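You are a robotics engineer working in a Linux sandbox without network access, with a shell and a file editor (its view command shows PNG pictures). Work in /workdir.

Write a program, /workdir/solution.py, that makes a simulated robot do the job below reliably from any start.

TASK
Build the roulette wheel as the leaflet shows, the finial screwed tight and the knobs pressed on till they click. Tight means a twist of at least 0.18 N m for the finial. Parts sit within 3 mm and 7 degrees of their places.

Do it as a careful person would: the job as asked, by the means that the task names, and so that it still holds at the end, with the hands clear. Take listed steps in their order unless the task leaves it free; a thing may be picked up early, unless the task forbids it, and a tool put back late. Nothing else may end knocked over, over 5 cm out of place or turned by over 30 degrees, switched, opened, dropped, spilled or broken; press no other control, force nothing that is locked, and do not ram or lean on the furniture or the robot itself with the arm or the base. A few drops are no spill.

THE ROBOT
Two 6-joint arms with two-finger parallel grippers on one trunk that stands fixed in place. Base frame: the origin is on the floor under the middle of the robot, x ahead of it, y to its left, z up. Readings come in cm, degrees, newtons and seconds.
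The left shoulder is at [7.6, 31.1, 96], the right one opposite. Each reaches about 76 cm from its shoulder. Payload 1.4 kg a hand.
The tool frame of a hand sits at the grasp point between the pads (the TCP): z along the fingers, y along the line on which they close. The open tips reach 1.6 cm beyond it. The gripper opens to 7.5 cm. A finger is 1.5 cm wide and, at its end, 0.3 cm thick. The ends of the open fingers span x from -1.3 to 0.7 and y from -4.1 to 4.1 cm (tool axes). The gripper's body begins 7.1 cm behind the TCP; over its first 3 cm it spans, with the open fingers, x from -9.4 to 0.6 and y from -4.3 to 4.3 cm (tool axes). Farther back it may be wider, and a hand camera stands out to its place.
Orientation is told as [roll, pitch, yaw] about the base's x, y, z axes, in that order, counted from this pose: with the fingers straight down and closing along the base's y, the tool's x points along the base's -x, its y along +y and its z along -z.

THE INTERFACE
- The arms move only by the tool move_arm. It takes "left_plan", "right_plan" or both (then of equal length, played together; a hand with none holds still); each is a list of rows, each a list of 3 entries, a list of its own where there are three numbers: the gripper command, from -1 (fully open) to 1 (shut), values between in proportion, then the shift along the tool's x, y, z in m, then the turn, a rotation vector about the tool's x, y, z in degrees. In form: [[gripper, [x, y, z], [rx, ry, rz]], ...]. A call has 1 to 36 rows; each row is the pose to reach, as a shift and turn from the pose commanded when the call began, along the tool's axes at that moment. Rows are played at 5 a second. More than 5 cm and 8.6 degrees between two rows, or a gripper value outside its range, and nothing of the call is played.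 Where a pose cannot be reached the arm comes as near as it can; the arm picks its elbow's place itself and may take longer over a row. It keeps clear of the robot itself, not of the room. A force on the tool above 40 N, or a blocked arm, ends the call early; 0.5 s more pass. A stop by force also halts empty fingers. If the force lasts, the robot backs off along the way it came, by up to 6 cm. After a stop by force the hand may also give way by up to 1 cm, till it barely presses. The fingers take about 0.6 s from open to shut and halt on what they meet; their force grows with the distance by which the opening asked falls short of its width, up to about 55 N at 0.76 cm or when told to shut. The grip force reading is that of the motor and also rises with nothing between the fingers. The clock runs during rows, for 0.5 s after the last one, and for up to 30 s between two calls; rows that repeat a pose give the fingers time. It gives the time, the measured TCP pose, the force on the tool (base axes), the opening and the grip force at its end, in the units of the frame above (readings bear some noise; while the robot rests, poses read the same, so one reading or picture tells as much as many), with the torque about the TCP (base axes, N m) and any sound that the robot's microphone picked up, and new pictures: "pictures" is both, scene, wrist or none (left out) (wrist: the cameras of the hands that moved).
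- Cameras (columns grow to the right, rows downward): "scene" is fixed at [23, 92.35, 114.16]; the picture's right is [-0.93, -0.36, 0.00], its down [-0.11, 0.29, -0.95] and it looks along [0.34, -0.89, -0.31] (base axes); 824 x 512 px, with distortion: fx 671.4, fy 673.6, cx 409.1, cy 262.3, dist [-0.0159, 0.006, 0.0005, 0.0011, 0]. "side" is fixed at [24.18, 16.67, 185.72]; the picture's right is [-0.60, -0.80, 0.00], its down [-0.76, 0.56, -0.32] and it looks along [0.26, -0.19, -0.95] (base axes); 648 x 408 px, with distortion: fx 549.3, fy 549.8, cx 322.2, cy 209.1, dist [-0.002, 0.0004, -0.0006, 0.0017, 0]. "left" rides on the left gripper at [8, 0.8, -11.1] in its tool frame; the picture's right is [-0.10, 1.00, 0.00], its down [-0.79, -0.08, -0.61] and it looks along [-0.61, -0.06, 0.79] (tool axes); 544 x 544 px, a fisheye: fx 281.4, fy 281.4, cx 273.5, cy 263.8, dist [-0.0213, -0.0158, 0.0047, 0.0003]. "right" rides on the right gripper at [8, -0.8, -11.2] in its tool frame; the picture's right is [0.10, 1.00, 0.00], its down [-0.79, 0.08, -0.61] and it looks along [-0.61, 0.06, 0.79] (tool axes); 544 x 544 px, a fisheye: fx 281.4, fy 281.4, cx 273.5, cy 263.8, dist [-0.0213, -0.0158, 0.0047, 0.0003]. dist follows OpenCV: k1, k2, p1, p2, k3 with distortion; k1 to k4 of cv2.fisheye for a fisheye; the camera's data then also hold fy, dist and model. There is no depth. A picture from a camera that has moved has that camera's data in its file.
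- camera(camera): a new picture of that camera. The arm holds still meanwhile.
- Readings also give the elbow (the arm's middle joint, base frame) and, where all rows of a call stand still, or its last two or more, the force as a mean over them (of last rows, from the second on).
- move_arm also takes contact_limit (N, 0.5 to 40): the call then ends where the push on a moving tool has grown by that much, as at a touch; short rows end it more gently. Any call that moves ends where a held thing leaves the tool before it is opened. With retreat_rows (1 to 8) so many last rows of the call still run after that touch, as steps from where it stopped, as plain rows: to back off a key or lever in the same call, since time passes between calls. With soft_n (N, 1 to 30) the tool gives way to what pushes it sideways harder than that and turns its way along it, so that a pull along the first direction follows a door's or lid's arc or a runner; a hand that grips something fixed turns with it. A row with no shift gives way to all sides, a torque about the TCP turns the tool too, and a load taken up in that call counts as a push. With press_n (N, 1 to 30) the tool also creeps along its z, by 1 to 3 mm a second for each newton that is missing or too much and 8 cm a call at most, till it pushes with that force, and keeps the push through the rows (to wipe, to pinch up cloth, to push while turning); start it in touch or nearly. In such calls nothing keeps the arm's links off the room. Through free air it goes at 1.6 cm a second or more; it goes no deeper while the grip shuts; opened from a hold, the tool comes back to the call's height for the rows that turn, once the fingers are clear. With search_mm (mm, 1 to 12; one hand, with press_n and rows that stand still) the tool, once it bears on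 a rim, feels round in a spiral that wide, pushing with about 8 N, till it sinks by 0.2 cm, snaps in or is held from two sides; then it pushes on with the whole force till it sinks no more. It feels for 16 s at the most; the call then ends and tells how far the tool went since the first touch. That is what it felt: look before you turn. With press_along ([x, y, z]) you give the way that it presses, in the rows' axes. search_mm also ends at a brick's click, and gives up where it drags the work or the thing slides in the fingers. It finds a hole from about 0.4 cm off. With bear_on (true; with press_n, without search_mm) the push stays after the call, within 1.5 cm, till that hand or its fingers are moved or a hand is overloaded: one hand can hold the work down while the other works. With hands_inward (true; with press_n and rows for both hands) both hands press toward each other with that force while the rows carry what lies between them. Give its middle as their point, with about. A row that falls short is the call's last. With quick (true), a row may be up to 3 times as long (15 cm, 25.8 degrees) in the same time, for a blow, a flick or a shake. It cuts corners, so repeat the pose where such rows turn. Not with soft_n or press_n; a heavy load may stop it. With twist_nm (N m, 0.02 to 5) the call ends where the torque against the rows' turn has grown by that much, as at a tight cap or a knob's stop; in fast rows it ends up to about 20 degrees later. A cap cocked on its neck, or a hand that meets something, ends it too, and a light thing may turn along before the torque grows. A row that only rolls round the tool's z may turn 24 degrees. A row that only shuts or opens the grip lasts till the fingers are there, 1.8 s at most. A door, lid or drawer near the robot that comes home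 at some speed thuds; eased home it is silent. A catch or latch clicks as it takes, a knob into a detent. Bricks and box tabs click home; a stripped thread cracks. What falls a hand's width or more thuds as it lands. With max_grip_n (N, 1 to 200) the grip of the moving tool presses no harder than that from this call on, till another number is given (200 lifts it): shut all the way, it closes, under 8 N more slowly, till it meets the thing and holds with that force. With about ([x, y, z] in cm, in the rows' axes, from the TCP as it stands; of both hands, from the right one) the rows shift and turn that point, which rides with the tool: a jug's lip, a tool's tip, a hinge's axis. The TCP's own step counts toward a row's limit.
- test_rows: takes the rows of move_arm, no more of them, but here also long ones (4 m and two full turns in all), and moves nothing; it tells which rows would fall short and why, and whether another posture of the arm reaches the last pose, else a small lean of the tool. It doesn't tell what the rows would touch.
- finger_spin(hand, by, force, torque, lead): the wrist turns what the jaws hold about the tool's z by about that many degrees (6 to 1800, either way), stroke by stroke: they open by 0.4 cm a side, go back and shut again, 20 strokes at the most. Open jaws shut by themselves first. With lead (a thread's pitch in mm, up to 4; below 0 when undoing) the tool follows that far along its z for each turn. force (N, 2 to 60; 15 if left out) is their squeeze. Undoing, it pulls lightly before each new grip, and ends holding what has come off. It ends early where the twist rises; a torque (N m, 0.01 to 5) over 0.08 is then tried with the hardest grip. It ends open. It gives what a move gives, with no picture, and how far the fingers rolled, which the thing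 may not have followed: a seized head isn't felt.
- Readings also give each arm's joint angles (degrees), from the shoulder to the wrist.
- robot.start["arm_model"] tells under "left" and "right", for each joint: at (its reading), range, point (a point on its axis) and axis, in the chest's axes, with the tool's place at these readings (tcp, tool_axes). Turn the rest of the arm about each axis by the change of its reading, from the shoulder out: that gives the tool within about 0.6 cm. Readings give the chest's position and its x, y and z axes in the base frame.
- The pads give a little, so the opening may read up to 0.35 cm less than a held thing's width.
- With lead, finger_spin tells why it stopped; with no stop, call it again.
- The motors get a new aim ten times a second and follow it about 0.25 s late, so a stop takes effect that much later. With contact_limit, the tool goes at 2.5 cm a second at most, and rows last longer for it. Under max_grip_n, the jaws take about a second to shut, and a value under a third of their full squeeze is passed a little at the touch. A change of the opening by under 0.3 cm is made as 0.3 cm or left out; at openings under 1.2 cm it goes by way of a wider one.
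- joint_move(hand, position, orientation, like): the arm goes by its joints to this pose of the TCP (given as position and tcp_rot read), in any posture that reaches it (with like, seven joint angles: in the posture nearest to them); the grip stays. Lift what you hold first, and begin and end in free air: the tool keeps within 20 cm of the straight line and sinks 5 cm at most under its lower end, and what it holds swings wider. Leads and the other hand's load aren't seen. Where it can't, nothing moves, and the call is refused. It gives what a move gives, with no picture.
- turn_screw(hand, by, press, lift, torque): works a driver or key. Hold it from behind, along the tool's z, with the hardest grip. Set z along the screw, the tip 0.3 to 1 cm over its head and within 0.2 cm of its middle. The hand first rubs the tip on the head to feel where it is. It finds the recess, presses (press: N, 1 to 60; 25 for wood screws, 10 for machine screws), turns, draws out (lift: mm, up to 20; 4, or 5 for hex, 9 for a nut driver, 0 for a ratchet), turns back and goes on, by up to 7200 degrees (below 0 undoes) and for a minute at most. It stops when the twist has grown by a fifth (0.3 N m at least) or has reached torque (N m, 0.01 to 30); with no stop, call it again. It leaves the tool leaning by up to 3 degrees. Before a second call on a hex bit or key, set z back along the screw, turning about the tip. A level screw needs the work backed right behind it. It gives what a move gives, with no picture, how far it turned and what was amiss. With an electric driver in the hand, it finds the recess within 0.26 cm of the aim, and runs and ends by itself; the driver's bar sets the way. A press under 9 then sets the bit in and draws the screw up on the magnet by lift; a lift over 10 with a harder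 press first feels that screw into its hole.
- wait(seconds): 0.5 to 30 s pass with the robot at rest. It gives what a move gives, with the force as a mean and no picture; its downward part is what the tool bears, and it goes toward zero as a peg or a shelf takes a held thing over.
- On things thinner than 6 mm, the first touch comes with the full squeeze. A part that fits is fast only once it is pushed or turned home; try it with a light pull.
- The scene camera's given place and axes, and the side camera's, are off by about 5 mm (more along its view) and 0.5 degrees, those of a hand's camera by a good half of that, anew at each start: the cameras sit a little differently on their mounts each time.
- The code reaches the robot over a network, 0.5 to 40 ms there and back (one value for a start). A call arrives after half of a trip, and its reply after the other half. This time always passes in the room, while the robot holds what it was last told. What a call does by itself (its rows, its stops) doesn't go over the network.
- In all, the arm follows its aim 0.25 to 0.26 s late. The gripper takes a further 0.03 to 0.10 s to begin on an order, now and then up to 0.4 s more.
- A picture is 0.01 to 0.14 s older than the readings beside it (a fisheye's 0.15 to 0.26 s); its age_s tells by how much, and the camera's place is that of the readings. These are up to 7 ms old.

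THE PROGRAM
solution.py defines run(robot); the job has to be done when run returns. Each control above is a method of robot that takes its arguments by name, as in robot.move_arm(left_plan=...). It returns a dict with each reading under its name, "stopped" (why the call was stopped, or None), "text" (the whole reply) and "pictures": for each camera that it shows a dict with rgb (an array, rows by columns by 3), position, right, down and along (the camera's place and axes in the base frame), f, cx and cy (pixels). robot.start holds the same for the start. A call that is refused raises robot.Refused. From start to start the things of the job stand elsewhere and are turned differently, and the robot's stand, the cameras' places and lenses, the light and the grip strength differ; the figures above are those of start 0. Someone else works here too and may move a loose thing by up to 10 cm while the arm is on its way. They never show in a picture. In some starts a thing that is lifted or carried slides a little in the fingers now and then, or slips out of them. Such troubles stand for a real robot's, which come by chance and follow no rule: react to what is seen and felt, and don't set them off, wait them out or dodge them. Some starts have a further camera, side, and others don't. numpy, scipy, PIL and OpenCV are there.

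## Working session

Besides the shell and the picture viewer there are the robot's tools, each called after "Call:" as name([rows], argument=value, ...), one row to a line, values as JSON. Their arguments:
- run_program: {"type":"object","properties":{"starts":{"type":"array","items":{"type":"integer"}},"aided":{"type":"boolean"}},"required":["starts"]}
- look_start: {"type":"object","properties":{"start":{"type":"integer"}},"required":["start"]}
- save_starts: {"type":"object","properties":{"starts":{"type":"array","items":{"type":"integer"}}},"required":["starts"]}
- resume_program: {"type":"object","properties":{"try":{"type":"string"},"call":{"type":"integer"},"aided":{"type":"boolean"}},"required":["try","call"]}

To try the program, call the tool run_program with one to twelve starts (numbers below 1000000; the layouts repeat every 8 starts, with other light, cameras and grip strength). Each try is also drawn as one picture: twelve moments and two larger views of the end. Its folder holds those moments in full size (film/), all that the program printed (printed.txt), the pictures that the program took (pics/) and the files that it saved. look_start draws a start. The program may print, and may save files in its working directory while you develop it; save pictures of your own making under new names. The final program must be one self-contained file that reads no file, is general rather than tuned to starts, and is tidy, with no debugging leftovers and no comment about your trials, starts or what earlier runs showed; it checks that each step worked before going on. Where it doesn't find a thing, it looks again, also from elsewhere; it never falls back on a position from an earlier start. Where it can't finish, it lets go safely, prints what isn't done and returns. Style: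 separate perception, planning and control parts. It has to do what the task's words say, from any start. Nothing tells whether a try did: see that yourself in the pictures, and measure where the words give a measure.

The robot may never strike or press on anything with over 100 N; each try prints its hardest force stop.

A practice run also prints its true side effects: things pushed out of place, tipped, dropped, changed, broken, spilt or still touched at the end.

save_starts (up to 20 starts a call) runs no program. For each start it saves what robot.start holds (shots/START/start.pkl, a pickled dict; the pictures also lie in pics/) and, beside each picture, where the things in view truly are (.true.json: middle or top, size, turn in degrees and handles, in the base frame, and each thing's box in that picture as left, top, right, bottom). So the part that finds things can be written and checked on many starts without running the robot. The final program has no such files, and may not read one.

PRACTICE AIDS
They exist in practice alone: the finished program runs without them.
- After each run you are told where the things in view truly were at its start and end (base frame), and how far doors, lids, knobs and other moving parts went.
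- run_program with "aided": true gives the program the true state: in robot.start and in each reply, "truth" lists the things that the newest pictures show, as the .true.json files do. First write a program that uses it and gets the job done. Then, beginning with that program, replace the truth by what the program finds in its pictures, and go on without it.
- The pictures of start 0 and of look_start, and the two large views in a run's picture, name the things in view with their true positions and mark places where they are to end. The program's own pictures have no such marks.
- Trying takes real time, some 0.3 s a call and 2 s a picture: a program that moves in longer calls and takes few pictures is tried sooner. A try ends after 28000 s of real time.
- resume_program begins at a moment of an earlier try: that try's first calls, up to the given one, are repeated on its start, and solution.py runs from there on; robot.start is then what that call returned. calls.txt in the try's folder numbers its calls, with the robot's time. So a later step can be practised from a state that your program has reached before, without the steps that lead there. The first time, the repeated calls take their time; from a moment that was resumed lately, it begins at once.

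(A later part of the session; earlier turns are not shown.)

```bash
cd /workdir; cat src/20_models.py src/30_vision.py
```

```text
# ======================================================================================
# Models of the parts and of the robot. A part's origin is the middle of its underside.
# ======================================================================================

SLOT_RADIUS, SLOT_HEIGHT = 11.0, 3.93
SLOTS = [upright(SLOT_RADIUS * direction(k * 45 * DEG) + SLOT_HEIGHT * UP, (45 * k + 90 * (1 - k % 2)) * DEG)
         for k in range(8)]
PINS = [4.55 * direction(k * 90 * DEG) for k in range(4)]


def rectangle_edges(place, half_length, half_width, spacing, step=ANY_STEP):
    corners = carry(place, np.array([[1, 1, 0], [-1, 1, 0], [-1, -1, 0], [1, -1, 0]]) * (half_length, half_width, 0))
    return [line_edge(a, b, spacing, step) for a, b in zip(corners, np.roll(corners, -1, axis=0))]


def bowl_rings(spacing):
    return [ring_edge(9.37, 3.58, spacing, (1, 0, 0.5)), ring_edge(12.66, 4.03, spacing, (-1, 0, -1)),
            ring_edge(14.18, 5.71, 2 * spacing, (1, 0, 1)), ring_edge(14.71, 5.71, 2 * spacing, (-1, 0, -1))]


def bowl_slots(spacing):
    return [edge for slot in SLOTS for edge in
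            rectangle_edges(raised(slot, 0.04), 0.6, 0.3, min(spacing, 0.2), (1, 0, 0))
            + rectangle_edges(raised(slot, 0.04), 0.95, 0.61, min(spacing, 0.3))]


BOWL_BODY = Lathe([(0, 0), (15.15, 0), (15.15, 5.3), (14.8, 5.65), (14.0, 5.65), (12.7, 3.98), (9.4, 3.54),
                   (9.4, 1.1), (0.6, 1.1), (0.6, 4.0), (0.4, 4.3), (0, 4.3)])
BOWL_RINGS, BOWL_SLOTS = Shape([BOWL_BODY], bowl_rings), Shape([BOWL_BODY], bowl_slots)
BOWL = Shape([BOWL_BODY], lambda spacing: bowl_rings(spacing) + bowl_slots(spacing))

DEFLECTOR = Shape([
    Convex([(x, y, z) for z in (0.9, 1.5) for x, y in
            ((1.3, 0), (0.45, 0.6), (-0.45, 0.6), (-1.3, 0), (-0.45, -0.6), (0.45, -0.6))]
           + [(0.45, 0, 1.95), (-0.45, 0, 1.95)],
           [(6, 7), (7, 8), (8, 9), (9, 10), (10, 11), (11, 6), (12, 13), (12, 6), (12, 7), (12, 11),
            (13, 8), (13, 9), (13, 10)]),
    box((-0.55, 0.55), (-0.25, 0.25), (0, 0.9))])

BEARING = Shape([Lathe([(0.65, 0), (1.5, 0), (1.5, 1.0), (1.33, 1.0), (0.85, 1.0), (0.65, 1.0)], (1, 2, 3, 4, 5), (1,))])

ROTOR = Shape([Lathe([(0, 0), (9.05, 0), (9.05, 1.6), (7.3, 1.3), (5.7, 1.3), (1.5, 2.8), (1.5, 4.4), (0.4, 4.4),
                      (0.4, 10.1), (0, 10.1)], (2, 4, 5, 6, 8), (5, 7))])

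TURRET = Shape([Lathe([(0.44, 0), (1.5, 0), (1.5, 0.2), (1.05, 0.6), (0.95, 2.6), (1.15, 3.2), (1.15, 3.4),
                       (0.44, 3.4)], (2, 3, 6, 7), (3,))])

CROSS = Shape([Lathe([(0.44, 0), (1.2, 0), (1.2, 1.1), (0.44, 1.1)], (1, 2, 3), (1,))]
              + [(solid, upright(pin, heading(pin))) for pin in PINS for solid in (
                  box((-3.4, -0.55), (-0.3, 0.3), (0, 0.5), [(1, 5), (3, 7)]),
                  Lathe([(0, 0), (0.65, 0), (0.65, 0.5), (0.25, 0.5), (0.25, 1.4), (0, 1.4)], (2, 4), (3,)))])

FINIAL = Shape([Lathe([(0, 0), (1.3, 0), (1.3, 1.35), (0.35, 2.2), (0.55, 2.6), (0.15, 3.4), (0, 3.4)],
                      (1, 2, 4, 5), (1, 2, 4))])

KNOB = Shape([Lathe([(0, 0), (0.65, 0), (0.75, 0.5), (0.75, 1.1), (0.4, 1.8), (0, 1.8)], (1, 3, 4), (1, 2, 3))])

TRAY_HOLES = [upright((x, y, 1.0)) for x in (-6.9, -2.3, 2.3, 6.9) for y in (-2.5, 2.5)]
TRAY = Shape([box((-9.5, 9.5), (-4.5, 4.5), (0, 1.9), [(1, 3), (3, 7), (7, 5), (5, 1)])])


@dataclass(eq=False)
class Kind:
    """A kind of part: it is gripped across width, the finger tips at tip_height over its origin.

    grip_turns are the hand's possible yaws relative to the part; a round part has none.
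    """
    name: str
    shape: Shape
    width: float = 0.0
    tip_height: float = 0.0
    grip_turns: tuple = ()

    @property
    def opening(self):
        return self.width + 1.4


A_DEFLECTOR = Kind("deflector", DEFLECTOR, 1.2, 1.02, (0, 180 * DEG))
A_BEARING = Kind("bearing", BEARING, 3.0, 0.2)
A_ROTOR = Kind("rotor", ROTOR, 0.8, 6.3)
A_TURRET = Kind("turret", TURRET, 2.3, 1.2)
A_CROSS = Kind("cross", CROSS, 2.4, 0.25, tuple(k * DEG for k in (45, 135, 225, 315)))
A_FINIAL = Kind("finial", FINIAL, 2.6, 0.3)
A_KNOB = Kind("knob", KNOB, 1.5, 0.3)
A_BOWL, A_TRAY = Kind("bowl", BOWL), Kind("tray", TRAY)

# ---- the hand, in the tool's axes ------------------------------------------------------

OPEN, FINGER_FRONT, FINGER_TIP = 7.5, 0.55, 1.65
FINGER_BACK = [(0.334, 1.37), (0.555, 0.17), (0.73, -0.93), (1.027, -1.73), (1.53, -2.93), (2.19, -4.53)]


def finger_slant(z):
    return -0.58 - 0.89 * (FINGER_TIP - z)


def finger_piece(side, sections):
    return Convex([(x, side * y, z) for z, thickness in sections
                   for x in (FINGER_FRONT, finger_slant(z)) for y in (0.03, 0.03 + thickness)])


FINGER_PIECES = [(side, finger_piece(side, sections)) for side in (-1, 1)
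                 for sections in ([(FINGER_TIP, 0.3), (-0.8, 0.735)], [(-0.8, 0.735), (-6.5, 3.0)])]


def fingers(gap):
    return Shape([(piece, frame((0, side * gap / 2, 0))) for side, piece in FINGER_PIECES])


class FingerLines:
    """The outline of the open fingers as their own camera sees it."""

    def __init__(self, gap):
        self.gap = gap

    def edges(self, eye, spacing):
        found = []
        for side in (-1, 1):
            back = [(FINGER_FRONT + 0.02, y, z) for y, z in FINGER_BACK]
            lines = [(a, b, spacing) for a, b in zip(back, back[1:])]
            lines += [((-1.24, 0.06, 1.27), (-3.36, 0.06, -1.83), spacing),
                      ((FINGER_FRONT, 0.06, 0.9), (FINGER_FRONT, 0.06, -4.1), spacing),
                      ((FINGER_FRONT, 0.08, FINGER_TIP), (FINGER_FRONT, 0.28, FINGER_TIP), 0.05)]
            for *ends, pace in lines:
                found.append(line_edge(*(np.add(ends, (0, self.gap / 2, 0)) * (1, side, 1)), pace))
        return np.vstack(found)


@lru_cache(maxsize=64)
def hand_balls(gap):
    """Balls (x, y, z, radius) that cover the hand, its camera and the camera's bracket."""
    balls = [(x, side * (gap / 2 + y), z, 0.03 + 0.06 * (FINGER_TIP - z))
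             for thickness, z in [(0.3, FINGER_TIP), (0.43, 0.9), *FINGER_BACK[1:], (3.0, -6.5)]
             for x in np.linspace(finger_slant(z), FINGER_FRONT, 3 if z > -2 else 5)
             for y in ((0.1, thickness) if z > -1 else (thickness,)) for side in (-1, 1)]
    balls += [(x, y, -8.6, 2.0) for x in (-8.2, -5.6, -3.0, -0.6) for y in (-3.0, 0, 3.0)]
    balls += [(8, y, -11.1, 1.9) for y in (-0.8, 0.8)]
    return np.array(balls + [(5, 0, -13, 2), (1.5, 0, -14, 2), (-4.4, 0, -12, 3.6), (-4.4, 0, -16.6, 4.2)])


# ---- the arm ---------------------------------------------------------------------------

UPPER_ARM, FOREARM, WRIST_LINK = 26.4, np.array([24.5, 0.0, 6.0]), 7.4
SHOULDER_OUT, HAND_OFFSET = 2.0, np.array([4.4, 0.0, 16.63])
FLANGE_TO_TOOL = np.array([[0.0, 0, 1], [0, 1, 0], [-1, 0, 0]])
HAND_DOWN = np.diag([-1.0, 1, -1])
JOINT_LOW = np.array([-140, -86, -70, -86, -86, -116]) * DEG
JOINT_HIGH = np.array([140, 116, 83, 86, 86, 116]) * DEG
PLATE = Shape([box((-8, 16), (-42, 42), (79, 85.2))])


def hand_axes(yaw, lean=0.0):
    """Fingers down and closing across the yaw, their tips leaning out along it."""
    return rot_z(yaw) @ rot_y(-lean) @ HAND_DOWN


def arm_points(base, joints):
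    """The shoulder, elbow, pitch joint and wrist, and the tool's axes."""
    swing = rot_z(joints[0])
    shoulder = base + swing[:, 0] * SHOULDER_OUT
    elbow = shoulder + swing @ rot_y(joints[1])[:, 2] * UPPER_ARM
    pitch = elbow + swing @ rot_y(joints[1] + joints[2]) @ FOREARM
    axes = swing @ rot_y(joints[1] + joints[2] + joints[3])
    wrist = pitch + axes[:, 0] * WRIST_LINK
    return shoulder, elbow, pitch, wrist, axes @ rot_z(joints[4]) @ rot_x(joints[5]) @ FLANGE_TO_TOOL


def tool_pose(base, joints):
    *_, wrist, axes = arm_points(base, joints)
    return frame(wrist + axes @ HAND_OFFSET, axes)


def joints_for(base, pose):
    """The joint angles, elbow up, that put the tool at a pose; None if it is too far."""
    wrist = pose[:3, 3] - pose[:3, :3] @ HAND_OFFSET - base
    swing = heading(wrist)
    axes = rot_z(-swing) @ pose[:3, :3] @ FLANGE_TO_TOOL.T
    pitch = math.atan2(-axes[2, 0], axes[0, 0])
    out = math.hypot(wrist[0], wrist[1]) - SHOULDER_OUT - WRIST_LINK * math.cos(pitch)
    up = wrist[2] + WRIST_LINK * math.sin(pitch)
    forearm = math.hypot(FOREARM[0], FOREARM[2])
    cosine = (out ** 2 + up ** 2 - UPPER_ARM ** 2 - forearm ** 2) / (2 * UPPER_ARM * forearm)
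    if abs(cosine) > 1:
        return None
    bend = math.acos(cosine)
    shoulder = math.atan2(out, up) - math.atan2(forearm * math.sin(bend), UPPER_ARM + forearm * cosine)
    elbow = bend - math.atan2(FOREARM[0], FOREARM[2])
    return np.array([swing, shoulder, elbow, pitch - shoulder - elbow,
                     math.asin(min(1.0, max(-1.0, axes[1, 0]))), math.atan2(-axes[1, 2], axes[1, 1])])


def arm_balls(base, joints):
    """Balls that cover the forearm and the wrist with its motor."""
    _, elbow, pitch, wrist, _ = arm_points(base, joints)
    outward = (rot_z(joints[0]) @ rot_y(joints[1:4].sum()))[:, 2]
    centres = [*np.linspace(elbow, pitch, 6), wrist + 3.5 * outward, wrist + 7 * outward]
    return np.c_[centres, [4.5] * 6 + [4, 4]]
# ======================================================================================
# Perception
# ======================================================================================

class View:
    """A picture of a hand's fisheye camera; pose is where that camera is believed to be."""

    ORIENTATIONS = 8

    def __init__(self, picture, pose):
        self.rgb, self.pose = picture["rgb"], pose
        self.focal = np.array([picture["f"], picture.get("fy", picture["f"])])
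        self.centre = np.array([picture["cx"], picture["cy"]])
        self.lens = np.array(picture["dist"], float)
        self.hand, self.blockers = None, []

    @property
    def eye(self):
        return self.pose[:3, 3]

    def _bend(self, angle):
        square = np.minimum(angle * angle, 2.5)
        return 1 + square * (self.lens[0] + square * (self.lens[1] + square * (self.lens[2] + square * self.lens[3])))

    def project(self, points):
        local = localise(self.pose, points)
        across = np.hypot(local[..., 0], local[..., 1]) + 1e-12
        angle = np.arctan2(across, local[..., 2])
        return local[..., :2] * (angle * self._bend(angle) / across)[..., None] * self.focal + self.centre

    def rays(self, pixels):
        offset = (np.asarray(pixels, float) - self.centre) / self.focal
        bent = np.linalg.norm(offset, axis=-1) + 1e-12
        angle = bent
        for _ in range(6):
            angle = bent / self._bend(angle)
        local = np.concatenate([offset * (np.sin(angle) / bent)[..., None], np.cos(angle)[..., None]], axis=-1)
        return local @ self.pose[:3, :3].T

    def on_level(self, pixels, height):
        rays = self.rays(pixels)
        return self.eye + rays * ((height - self.eye[2]) / np.minimum(rays[..., 2], -0.02))[..., None]

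    def shows(self, points, blockers=()):
        """Which points lie in the picture, above the hand's body and behind no blocker."""
        pixels = self.project(points)
        offset = pixels - self.centre
        seen = (np.linalg.norm(offset, axis=1) < 1.02 * self.focal[0]) & (offset[:, 1] < 0.3 * self.focal[1])
        seen &= (pixels > 4).all(axis=1) & (pixels[:, 0] < self.rgb.shape[1] - 5)
        for shape, pose, margin in itertools.chain(self.blockers, blockers):
            if seen.any():
                seen[seen] = ~shape.cuts(localise(pose, points[seen]), localise(pose, self.eye), margin)
        return seen

    @cached_property
    def tones(self):
        """Lightness, redness and yellowness, each relative to the brightness round about."""
        smooth = cv2.GaussianBlur(self.rgb.astype(np.float32), (0, 0), 0.6)
        mix = np.float32([[1 / 3, 1 / 3, 1 / 3], [1.5, -1.5, 0], [0.75, 0.75, -1.5]])
        return cv2.transform(smooth, mix), cv2.GaussianBlur(smooth.mean(axis=2), (0, 0), 3) + 12

    @cached_property
    def edge_maps(self):
        """For each orientation, how surely an edge with that normal passes by each pixel."""
        tones, level = self.tones
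        across, down = (cv2.Sobel(tones, cv2.CV_32F, *order, scale=1 / 8) / level[..., None]
                        for order in ((1, 0), (0, 1)))
        uneven, skew = (across ** 2 - down ** 2).sum(axis=2), 2 * (across * down).sum(axis=2)
        uneven, skew = (cv2.GaussianBlur(part, (0, 0), 0.7) for part in (uneven, skew))
        size = np.hypot(uneven, skew) + 1e-9
        strength = size / (size + 0.05 ** 2)
        strength *= np.sqrt(size / cv2.dilate(size, np.ones((5, 5), np.uint8)))
        angles = np.arange(self.ORIENTATIONS) * 2 * math.pi / self.ORIENTATIONS
        return np.float32([strength * np.maximum((uneven * math.cos(a) + skew * math.sin(a)) / size, 0) ** 3
                           for a in angles])

    def crossings(self, pixels, normals, steps, reach):
        """The offsets and strengths of the four strongest edges along each normal."""
        pace = 0.5 if reach < 6 else 1.0
        offsets = np.arange(-reach - 1, reach + 1.01, pace)
        line = pixels[:, None] + normals[:, None] * offsets[:, None]
        sideways = 1.2 * normals[:, None, ::-1] * (-1, 1)
        tones, level = self.tones
        profile = sum(sample(tones, line + k * sideways) for k in (-1, 0, 1)) / 3
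        slope = (profile[:, 2:] - profile[:, :-2]) / (2 * pace)
        strength = np.linalg.norm(slope, axis=2) * ((slope * steps[:, None]).sum(axis=2) >= 0)
        before, peak, after = strength[:, :-2], strength[:, 1:-1], strength[:, 2:]
        places = offsets[2:-2] + pace * 0.5 * (before - after) / np.minimum(before - 2 * peak + after, -1e-9)
        peak = peak * ((peak > before) & (peak >= after)) / sample(level, line[:, 2:-2])
        best = np.argsort(-peak, axis=1)[:, :4]
        return np.take_along_axis(places, best, 1), np.take_along_axis(peak, best, 1)


def sample(image, pixels, blend=cv2.INTER_CUBIC):
    pixels = pixels.astype(np.float32)
    return cv2.remap(image, pixels[..., 0], pixels[..., 1], blend, borderMode=cv2.BORDER_REPLICATE)


class Outline:
    """The edges of a shape at a pose as they would show in a view."""

    def __init__(self, view, shape, pose, blockers=()):
        spacing = 3.0 * length(view.eye - pose[:3, 3]) / view.focal[0]
        rows = shape.edges(localise(pose, view.eye), spacing)
        points = carry(pose, rows[:, :3])
        seen = view.shows(points, blockers)
        self.share = seen.mean()
        self.view, self.pose, self.rows, self.points = view, pose, rows[seen], points[seen]
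        self.pixels = view.project(self.points)
        tangents = unit(view.project(self.points + 0.01 * self.rows[:, 3:6] @ pose[:3, :3].T) - self.pixels)
        self.normals = tangents[:, ::-1] * (-1, 1)

    def __len__(self):
        return len(self.points)

    def slopes(self):
        """How each pixel moves with a nudge of the pose: an array of points x 2 x 6."""
        by_shift = np.stack([self.view.project(self.points + 1e-3 * axis) - self.pixels for axis in np.eye(3)], 2) * 1e3
        lever = (self.points - self.pose[:3, 3])[:, None]
        return np.concatenate([by_shift, np.cross(lever, by_shift)], axis=2)

    def best_shift(self, reach):
        """The shift in the picture at which the outline lies best on edges, and how well."""
        maps = self.view.edge_maps
        count, rows, columns = maps.shape
        kinds = np.round(np.arctan2(self.normals[:, 1], self.normals[:, 0]) / math.pi * count).astype(int) % count
        total = np.zeros((2 * reach + 1,) * 2, np.float32)
        for kind, (u, v) in zip(kinds, np.round(self.pixels).astype(int) - reach):
            patch = maps[kind, max(v, 0):v + len(total), max(u, 0):u + len(total)]
            top, left = max(-v, 0), max(-u, 0)
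            total[top:top + patch.shape[0], left:left + patch.shape[1]] += patch
        total = cv2.GaussianBlur(total, (0, 0), 0.8) / len(self)
        offsets = np.arange(-reach, reach + 1)
        total *= 1 - 0.1 * (offsets ** 2 + offsets[:, None] ** 2) / reach ** 2
        v, u = np.unravel_index(total.argmax(), total.shape)
        return np.array([u - reach, v - reach], float), float(total[v, u])


@dataclass
class Match:
    """A shape fitted to a picture. score is the share of its visible edges that were found."""
    pose: np.ndarray
    score: float = 0.0
    share: float = 0.0
    information: np.ndarray = field(default_factory=lambda: np.zeros((6, 6)))
    outline: Outline = None
    weights: np.ndarray = None
    errors: np.ndarray = None


def search(view, shape, pose, doubt, blockers=(), yaws=(0.0,)):
    """Slides and turns the outline over the picture, as far as the doubt allows."""
    best = Match(pose)
    for yaw in yaws:
        outline = Outline(view, shape, nudged(pose, [0, 0, 0, 0, 0, yaw]), blockers)
        if len(outline) < 8:
            continue
        slope = outline.slopes().mean(axis=0)[:, :3]
        blur = slope @ doubt[:3, :3] @ slope.T
        shift, score = outline.best_shift(int(np.clip(2.5 * math.sqrt(np.linalg.eigvalsh(blur)[1]), 3, 70)))
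        if score > best.score:
            best = Match(shifted(outline.pose, doubt[:3, :3] @ slope.T @ np.linalg.solve(blur, shift)), score)
    return best


def refine(view, shape, pose, doubt, blockers=(), expected=None, reaches=(5, 3, 2)):
    """Draws the outline onto the nearest edges; the doubt is about the expected pose."""
    expected = pose if expected is None else expected
    prior = np.linalg.inv(doubt)
    for reach in reaches:
        outline = Outline(view, shape, pose, blockers)
        if len(outline) < 8:
            return Match(pose)
        slopes = np.einsum("nk,nkj->nj", outline.normals, outline.slopes())
        offsets, strengths = view.crossings(outline.pixels, outline.normals, outline.rows[:, 6:], reach)
        trust = strengths ** 2.5 / (strengths ** 2 + 0.05 ** 2) / np.sqrt(strengths.max(axis=1, keepdims=True) + 1e-9)
        pull, step = prior @ step_between(pose, expected), np.zeros(6)
        for width in np.geomspace(0.5 * reach, max(0.6, 0.2 * reach), 8):
            errors = offsets - (slopes @ step)[:, None]
            weights = trust * np.exp(-0.5 * (errors / width) ** 2)
            weights /= weights.sum(axis=1, keepdims=True) + 0.15
            weighted = slopes.T * (0.6 / width ** 2)
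            information = (weighted * weights.sum(axis=1)) @ slopes
            step = np.linalg.solve(information + prior, weighted @ (weights * offsets).sum(axis=1) + pull)
        pose = nudged(pose, step)
    found = weights.sum(axis=1)
    errors = (weights * offsets).sum(axis=1) / (found + 1e-9)
    return Match(pose, float(found.mean() / 0.87), outline.share, information, outline, found, errors)


def locate(view, shape, expected, doubt, blockers=(), yaws=(0.0,)):
    rough = search(view, shape, expected, doubt, blockers, yaws)
    return refine(view, shape, rough.pose, doubt, blockers, expected) if rough.score else rough
```

```bash
cd /workdir; cat src/35_calibration.py src/50_space.py src/52_grasps.py src/55_views.py
```

```text
# ---- where the hands truly are -------------------------------------------------------

class ArmModel:
    """Turns an arm's readings into the true pose of its hand and camera, and back."""

    # Joint offsets, joint gains, sag of three joints, three link lengths, tool shift, base shift.
    DEVIATIONS = np.concatenate([[3 * DEG] * 6, [0.007] * 6, [0.6 * DEG] * 3, [0.008] * 3, [0.1] * 3, [0.2] * 3])

    def __init__(self, base, mount):
        self.base, self.mount = base, mount
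        self.errors = np.zeros(len(self.DEVIATIONS))

    def hand(self, joints, errors=None):
        offsets, gains, sag, stretch, tool, base = np.split(self.errors if errors is None else errors,
                                                            (6, 12, 15, 18, 21))
        true = joints + offsets + gains * joints
        true[1:4] += sag * (math.sin(joints[1]), math.cos(joints[1] + joints[2]), math.cos(joints[1:4].sum()))
        *points, axes = arm_points(self.base + base, true)
        return frame(points[-1] + stretch @ np.diff(points, axis=0) + axes @ (HAND_OFFSET + tool), axes)

    def joints(self, pose):
        """The readings at which the hand is truly at a pose; None if it is out of reach."""
        wanted = joints = joints_for(self.base, pose)
        for _ in range(3):
            reached = None if joints is None else joints_for(self.base, self.hand(joints))
            if reached is None:
                return None
            joints = joints + wanted - reached
        return joints

    def sight_fingers(self, shots):
        """Finds the camera's true place on the hand from pictures of the fingers."""
        doubt = spread(0.35, 0.35, 0.25 * DEG, 0.25 * DEG)
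        prior = np.linalg.inv(doubt)
        matches = [locate(View(shot.picture, self.mount), FingerLines(shot.gap), np.eye(4), doubt) for shot in shots]
        matches = [match for match in matches if match.score > 0.55]
        if not matches:
            raise Trouble("a hand camera does not show its fingers")
        steps = np.array([step_between(np.eye(4), match.pose) for match in matches])
        usual = np.argsort(np.linalg.norm(steps - np.median(steps, axis=0), axis=1))[:max(1, len(steps) * 4 // 5)]
        total = prior + sum(matches[k].information for k in usual)
        step = np.linalg.solve(total, sum((matches[k].information + prior) @ steps[k] for k in usual))
        self.mount = inverse(nudged(np.eye(4), step)) @ self.mount


@dataclass
class Shot:
    """A picture with the readings beside it."""
    model: ArmModel
    picture: dict
    joints: np.ndarray
    gap: float

    def view(self):
        hand = self.model.hand(self.joints)
        view = View(self.picture, hand @ self.model.mount)
        view.hand, view.blockers = hand, [(fingers(self.gap), hand, 0.08), (PLATE, np.eye(4), 0.5)]
        return view


class Sighting:
    """The bowl as one shot shows it, relative to the hand."""

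    NOISE = spread(0.06, 0.04, 0.12 * DEG, 0.16 * DEG)

    def __init__(self, shot, view, match):
        self.model, self.joints = shot.model, shot.joints
        self.hand_in_bowl = inverse(match.pose) @ view.hand
        to_hand = np.eye(6)
        to_hand[:3, 3:] = np.cross(np.eye(3), view.hand[:3, 3] - match.pose[:3, 3]).T
        own = np.linalg.inv(match.information / 5 + np.linalg.inv(spread(3, 3, 0.2, 0.2)))
        self.weight = np.linalg.inv(np.linalg.cholesky(to_hand @ own @ to_hand.T + self.NOISE))
        self.bowl = match.pose


@dataclass
class Calibration:
    errors: dict
    bowls: list
    misfits: list
    cost: float


def calibrate(sightings, stands):
    """Fits the arms' errors so that the bowl stands still and level.

    stands numbers, for each sighting, the place where the bowl then stood. Gives the errors
    of each arm, the bowl's pose at each stand, and how badly each sighting fits.
    """
    models = list(dict.fromkeys(sighting.model for sighting in sightings))
    size, deviations = len(ArmModel.DEVIATIONS), ArmModel.DEVIATIONS
    first = [sightings[stands.index(stand)].bowl for stand in range(max(stands) + 1)]
    values = np.concatenate([model.errors / deviations for model in models]
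                            + [[*bowl[:2, 3], yaw_of(bowl)] for bowl in first] + [[first[0][2, 3]]])
    free = size * len(models)
    prior = np.where(np.arange(len(values)) < free, 1.0, 1e-6)

    def misfit(sighting, own):
        hand = sighting.model.hand(sighting.joints, own[:size] * deviations)
        x, y, yaw, height = own[size:]
        seen = yaw_of(sighting.bowl)
        bowl = upright((x, y, height), seen + wrapped(yaw - seen, 90 * DEG))
        return sighting.weight @ step_between(hand, bowl @ sighting.hand_in_bowl)

    for attempt in range(4):
        normal, pull, misfits = np.diag(prior), -prior * values * (prior == 1), []
        for sighting, stand in zip(sightings, stands):
            used = np.r_[size * models.index(sighting.model) + np.arange(size), free + 3 * stand + np.arange(3), -1]
            errors = misfit(sighting, values[used])
            slopes = np.array([misfit(sighting, values[used] + 1e-4 * axis) - errors for axis in np.eye(len(used))]) * 1e4
            weight = 1 / (1 + errors @ errors / 25) if attempt else 1
            normal[np.ix_(used, used)] += weight * slopes @ slopes.T
            pull[used] -= weight * slopes @ errors
            misfits.append(length(errors))
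        values = values + np.linalg.solve(normal, pull)
    bowls = [upright((x, y, values[-1]), yaw) for x, y, yaw in values[free:-1].reshape(-1, 3)]
    errors = {model: values[size * k:size * (k + 1)] * deviations for k, model in enumerate(models)}
    cost = values[:free] @ values[:free] + 25 * np.log1p(np.square(misfits) / 25).sum()
    return Calibration(errors, bowls, misfits, cost)


def calibrate_allowing_a_move(sightings):
    """As calibrate; if the sightings disagree, the bowl may have been moved between two of them."""
    count = len(sightings)
    still = calibrate(sightings, [0] * count)
    if max(still.misfits) < 6:
        return still
    moved = [calibrate(sightings, [0] * first + [1] * (count - first)) for first in range(1, count)]
    return min([still] + moved, key=lambda result: result.cost + 20 * len(result.bowls))


# ---- finding the bowl ----------------------------------------------------------------

def spot_bowl(view):
    """Seeks the bowl's light ring anywhere in a view, at any depth; gives its rough pose."""
    half, pace = 150, 0.012
    steps = np.arange(-half, half + 1) * pace
    rays = np.dstack([*np.meshgrid(steps, steps), -np.ones((len(steps),) * 2)])
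    points = view.eye + 30 * rays
    seen = view.shows(points[::3, ::3].reshape(-1, 3)).reshape(points[::3, ::3].shape[:2]).astype(np.uint8)
    seen = cv2.erode(cv2.resize(seen, rays.shape[:2]), np.ones((5, 5), np.uint8))
    tones, level = (sample(image, view.project(points), cv2.INTER_LINEAR) for image in view.tones)
    warmth = cv2.GaussianBlur((tones[..., 0] + 0.7 * tones[..., 2]) / (level + 10), (0, 0), 1)
    slopes = [cv2.Sobel(warmth, cv2.CV_32F, *order, scale=1 / 8) for order in ((1, 0), (0, 1))]
    slopes = [part * seen / (np.hypot(*slopes) + 0.04) for part in slopes]
    best = (0.0, None)
    for depth in np.geomspace(17, 48, 28):
        inner, outer = 9.37 / (depth + 0.45) / pace, 12.66 / depth / pace
        x, y = np.meshgrid(*[np.arange(-int(outer) - 3, int(outer) + 4, dtype=np.float32)] * 2)
        radius = np.hypot(x, y) + 1e-6
        rings = (np.exp(-(radius - inner) ** 2 / 3) / inner - np.exp(-(radius - outer) ** 2 / 3) / outer) / (38 * radius)
        score = sum(cv2.filter2D(part, -1, (rings * axis).astype(np.float32), borderType=cv2.BORDER_CONSTANT)
                    for part, axis in zip(slopes, (x, y)))
        at = np.unravel_index(score.argmax(), score.shape)
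        if score[at] > best[0]:
            best = (score[at], upright(view.eye + depth * rays[at] - 4.03 * UP))
    return best


def fit_bowl(view, expected, doubt, blockers=(), yaw_known=True):
    """Fits the bowl by its rings first and then by its slots."""
    rough = search(view, BOWL_RINGS, expected, doubt, blockers)
    pose = refine(view, BOWL_RINGS, rough.pose, doubt, blockers, expected, (10, 5, 3)).pose
    turns = np.arange(-6, 7, 1.5) if yaw_known else np.arange(-45, 45, 1.5)
    outlines = [Outline(view, BOWL_SLOTS, pose @ upright((0, 0, 0), turn * DEG), blockers) for turn in turns]
    pose = max(outlines, key=lambda outline: outline.best_shift(2)[1] if len(outline) else 0).pose
    return refine(view, BOWL, pose, doubt, blockers, reaches=(4, 2.5, 2))


def sight_bowl(shot, expected=None):
    """The bowl in a shot of an arm whose errors are not yet known; None if it does not show well."""
    view, doubt = shot.view(), spread(1.5, 1.5, 4 * DEG, 0.5)
    for pose in [expected, None][expected is None:]:
        pose = spot_bowl(view)[1] if pose is None else pose
        match = fit_bowl(view, pose, doubt, yaw_known=False) if pose is not None else Match(pose)
        distance = length(view.eye - match.pose[:3, 3]) if match.score else np.inf
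        if match.score > 0.75 and match.share > 0.3 and distance < 60 and tilt_of(match.pose) < 11 * DEG:
            return Sighting(shot, view, match)
    return None
# ======================================================================================
# Planning
# ======================================================================================

def hand_yaw(pose):
    return heading(pose[:3, 1]) - math.pi / 2


def arc_between(base, start, end):
    """Poses from start to end round an arm's base; a load that is upright at both ends stays so."""
    def polar(pose):
        out = pose[:3, 3] - base
        swing = heading(out - pose[:3, :3] @ HAND_OFFSET)
        yaw = swing + wrapped(hand_yaw(pose) - swing)
        return np.array([heading(out), length(out[:2]), out[2], yaw]), rot_z(-yaw) @ pose[:3, :3]

    (first, first_axes), (last, last_axes) = polar(start), polar(end)
    tipping, change = rotation_vector(last_axes @ first_axes.T), last - first
    travel = length([change[0] * max(first[1], last[1]), change[1], change[2]])
    count = 1 + int(max(travel / 1.5, math.hypot(change[3], length(tipping)) / (6 * DEG)))
    poses = []
    for part in np.arange(1, count + 1) / count:
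        swing, out, up, yaw = first + part * change
        poses.append(frame(base + out * direction(swing) + up * UP, rot_z(yaw) @ rotation(part * tipping) @ first_axes))
    return poses


def line_between(start, end, pace=1.0, turn=5 * DEG):
    step = step_between(start, end)
    count = 1 + int(max(length(step[:3]) / pace, length(step[3:]) / turn))
    return [nudged(start, step * k / count) for k in range(1, count)] + [end]


@dataclass
class Space:
    """What one arm has to keep clear of: the table, placed shapes and the other arm's balls."""
    model: ArmModel
    table: float
    obstacles: list
    other_arm: np.ndarray

    def balls(self, joints, gap):
        hand = hand_balls(round(gap, 1))
        return np.vstack([np.c_[carry(self.model.hand(joints), hand[:, :3]), hand[:, 3]],
                          arm_balls(self.model.base, joints)])

    def room(self, pose, gap, load=None, reserve=0.0):
        """The least clearance with the hand at a pose; load is (shape, its pose in the hand)."""
        joints = self.model.joints(pose)
        if joints is None or (joints < JOINT_LOW + reserve).any() or (joints > JOINT_HIGH - reserve).any():
            return -np.inf
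        if joints[2] < JOINT_LOW[2] + 3 * reserve:
            return -np.inf
        balls = self.balls(joints, gap)
        if load:
            corners = carry(pose @ load[1], load[0].corners)
            balls = np.vstack([balls, np.c_[corners, np.zeros(len(corners))]])
        centres, radii = balls[:, :3], balls[:, 3]
        least = min(3.0, (centres[:, 2] - radii).min() - self.table, self.plate_room(pose, joints, gap, load))
        for shape, place, margin in self.obstacles:
            if length(place[:3, 3] - pose[:3, 3]) < shape.extent + 22:
                local = localise(place, centres)
                near = np.linalg.norm(local, axis=1) - radii < shape.extent + least + margin
                if near.any():
                    least = min(least, (shape.distance(local[near]) - radii[near]).min() - margin)
        large = radii > 1
        gaps = np.linalg.norm(centres[large, None] - self.other_arm[:, :3], axis=2) - self.other_arm[:, 3]
        return min(least, (gaps - radii[large, None]).min())

    def plate_room(self, pose, joints, gap, load):
        """The robot holds off from its own shoulder plate by its readings, so those count too."""
        if pose[0, 3] > 34:
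            return np.inf
        hand = hand_balls(round(gap, 1))
        rooms = [(PLATE.distance(carry(place, hand[:, :3])) - hand[:, 3]).min() - margin
                 for place, margin in ((pose, 0.5), (tool_pose(self.model.base, joints), 0.4))]
        if load:
            rooms.append(PLATE.distance(carry(pose @ load[1], load[0].corners)).min())
        return min(rooms)

    def route(self, start, end, gap, load=None):
        """A way that rises, swings over and comes down, no higher than it has to."""
        rooms = [self.room(pose, gap, load) for pose in (start, end)]
        if rooms[1] == -np.inf:
            raise Trouble("a place is out of reach")

        def free(path, wanted):
            """Near an end that is itself tight, a way may be about as tight."""
            return all(self.room(pose, gap, load) >= min(wanted, *(
                max(room, -3) - 0.25 + 0.25 * apart(pose, tight) for tight, room in zip((start, end), rooms)))
                for pose in path[::-1])

        for wanted in (1.5, 0.8, 0.3):
            ups, downs = ([next((path for path in self.climbs(pose, rise) if free(path, wanted)), None)
                           for rise in (0, 2, 4, 7, 11, 16)] for pose in (start, end))
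            pairs = [(up, down) for up in ups for down in downs if up and down]
            for up, down in sorted(pairs, key=lambda pair: pair[0][-1][2, 3] + pair[1][-1][2, 3]):
                over = arc_between(self.model.base, up[-1], down[-1])
                if free(over[::5], wanted) and free(over, wanted):
                    return up[1:] + over + down[-2::-1]
        raise Trouble("there is no free way for the arm")

    def climbs(self, pose, rise):
        """Ways up from a pose: straight, or drawing in or leaning out where the wrist has no more play."""
        if not rise:
            yield [pose]
            return
        out = direction(heading(pose[:3, 3] - self.model.base))
        for shift, lean in ((0, 0), (-3, 0), (3, 0), (0, 10), (-6, 10), (0, 22)):
            first = raised(pose, min(rise, 2))
            top = nudged(pose, np.r_[rise * UP + shift * out, lean * DEG * np.cross(out, UP)])
            yield [pose] + line_between(pose, first) + line_between(first, top)
# ---- how to hold a part ----------------------------------------------------------------

def grasp_pose(kind, place, yaw, lean):
    """The hand round a part that stands upright at a place."""
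    along = 0.3 * np.clip(lean / (30 * DEG), -1, 1)
    axes = hand_axes(yaw, lean)
    height = kind.tip_height + (FINGER_FRONT - abs(along)) * abs(math.sin(lean))
    return frame(place[:3, 3] + height * UP - axes @ (along, 0, FINGER_TIP), axes)


LEANS = np.array([10, 5, 15, 0, 20, 25, -5, 30, -10, 35, -15, 40, -20, 45, -25, 50, -30, 55]) * DEG


@dataclass
class Grasp:
    yaw: float
    lean: float
    cost: float


def grasp_cost(space, kind, place, yaw, lean, rise):
    """What it costs to hold a part at a place so, and to lift it by rise; infinite if it cannot be done."""
    pose = grasp_pose(kind, place, yaw, lean)
    if space.room(pose, kind.opening, reserve=3 * DEG) < 0 or space.room(raised(pose, rise), kind.opening, reserve=2 * DEG) < 0:
        return np.inf
    joints = space.model.joints(pose)
    cramped = np.maximum(0, 1 - np.minimum(joints - JOINT_LOW, JOINT_HIGH - joints) / np.array([10, 10, 35, 8, 15, 15]) / DEG)
    eye, middle = carry(raised(pose, 1.5), space.model.mount[:3, 3]), place[None, :3, 3] + kind.tip_height * UP
    hidden = PLATE.cuts(middle, eye, 1.2)[0]
    return (abs(lean - 10 * DEG) / (20 * DEG)) ** 1.5 + 0.3 * joints[5] ** 2 + 2 * cramped @ cramped + 3 * hidden


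def best_grasp(space, kind, place, lean, rise, turns=None):
    turns = kind.grip_turns if turns is None else turns
    bearing = heading(place[:3, 3] - space.model.base)
    yaws = [yaw_of(place) + turn for turn in turns] or bearing + np.arange(-120, 121, 15) * DEG
    return min((Grasp(yaw, lean, grasp_cost(space, kind, place, yaw, lean, rise)) for yaw in yaws),
               key=lambda grasp: grasp.cost)
# ---- where to look from ----------------------------------------------------------------

def polar_pose(base, swing, reach, height, yaw=0.0, lean=0.0):
    """A hand pose by its bearing and distance from an arm's base; yaw counts from that bearing."""
    return frame(base + reach * direction(swing) + height * UP, hand_axes(swing + yaw, lean))


def survey_poses(base):
    """High poses from which one hand's camera sees its half of the table."""
    inward = -np.sign(base[1])
    return [polar_pose(base, inward * swing * DEG, reach, height, inward * yaw * DEG, lean * DEG)
            for swing, reach, height, yaw, lean in
            ((-40, 32, 2, 0, 3), (-5, 42, 4, 0, 15), (0, 25, 0, 0, 0), (38, 42, 2, -10, 12), (48, 32, 0, -45, 0))]


def calibration_poses(space, shot, bowl, count):
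    """Postures, as unlike each other as can be, from which the camera sees much of the bowl."""
    base, random = space.model.base, np.random.default_rng(0)
    ring = carry(bowl, [slot[:3, 3] for slot in SLOTS])
    far = length((bowl[:3, 3] - base)[:2])
    view, found = View(shot.picture, None), []
    for _ in range(1500):
        pose = polar_pose(base, heading(bowl[:3, 3] - base) + random.uniform(-0.8, 0.8), random.uniform(20, min(far + 6, 60)),
                          bowl[2, 3] - base[2] + random.uniform(16, 25), random.uniform(-1.2, 1.2), random.uniform(-0.2, 0.8))
        view.pose, view.blockers = pose @ space.model.mount, [(fingers(OPEN), pose, 0), (PLATE, np.eye(4), 0)]
        distance = length(view.eye - bowl[:3, 3])
        if distance < 46 and view.eye[2] - bowl[2, 3] > 0.55 * distance and view.shows(ring).sum() >= 6:
            if space.room(pose, OPEN, reserve=8 * DEG) > 2.5:
                found.append((distance, pose))
    found = [pose for _, pose in sorted(found, key=lambda item: item[0])[:max(20, len(found) // 2)]]
    joints = np.array([space.model.joints(pose) for pose in found]).reshape(-1, 6) * (1, 1.5, 1.5, 1, 1.3, 0.6)
    chosen = [0] if found else []
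    while 0 < len(chosen) < min(count, len(found)):
        chosen.append(np.linalg.norm(joints[:, None] - joints[chosen], axis=2).min(axis=1).argmax())
    return sorted((found[k] for k in chosen), key=hand_yaw)
```

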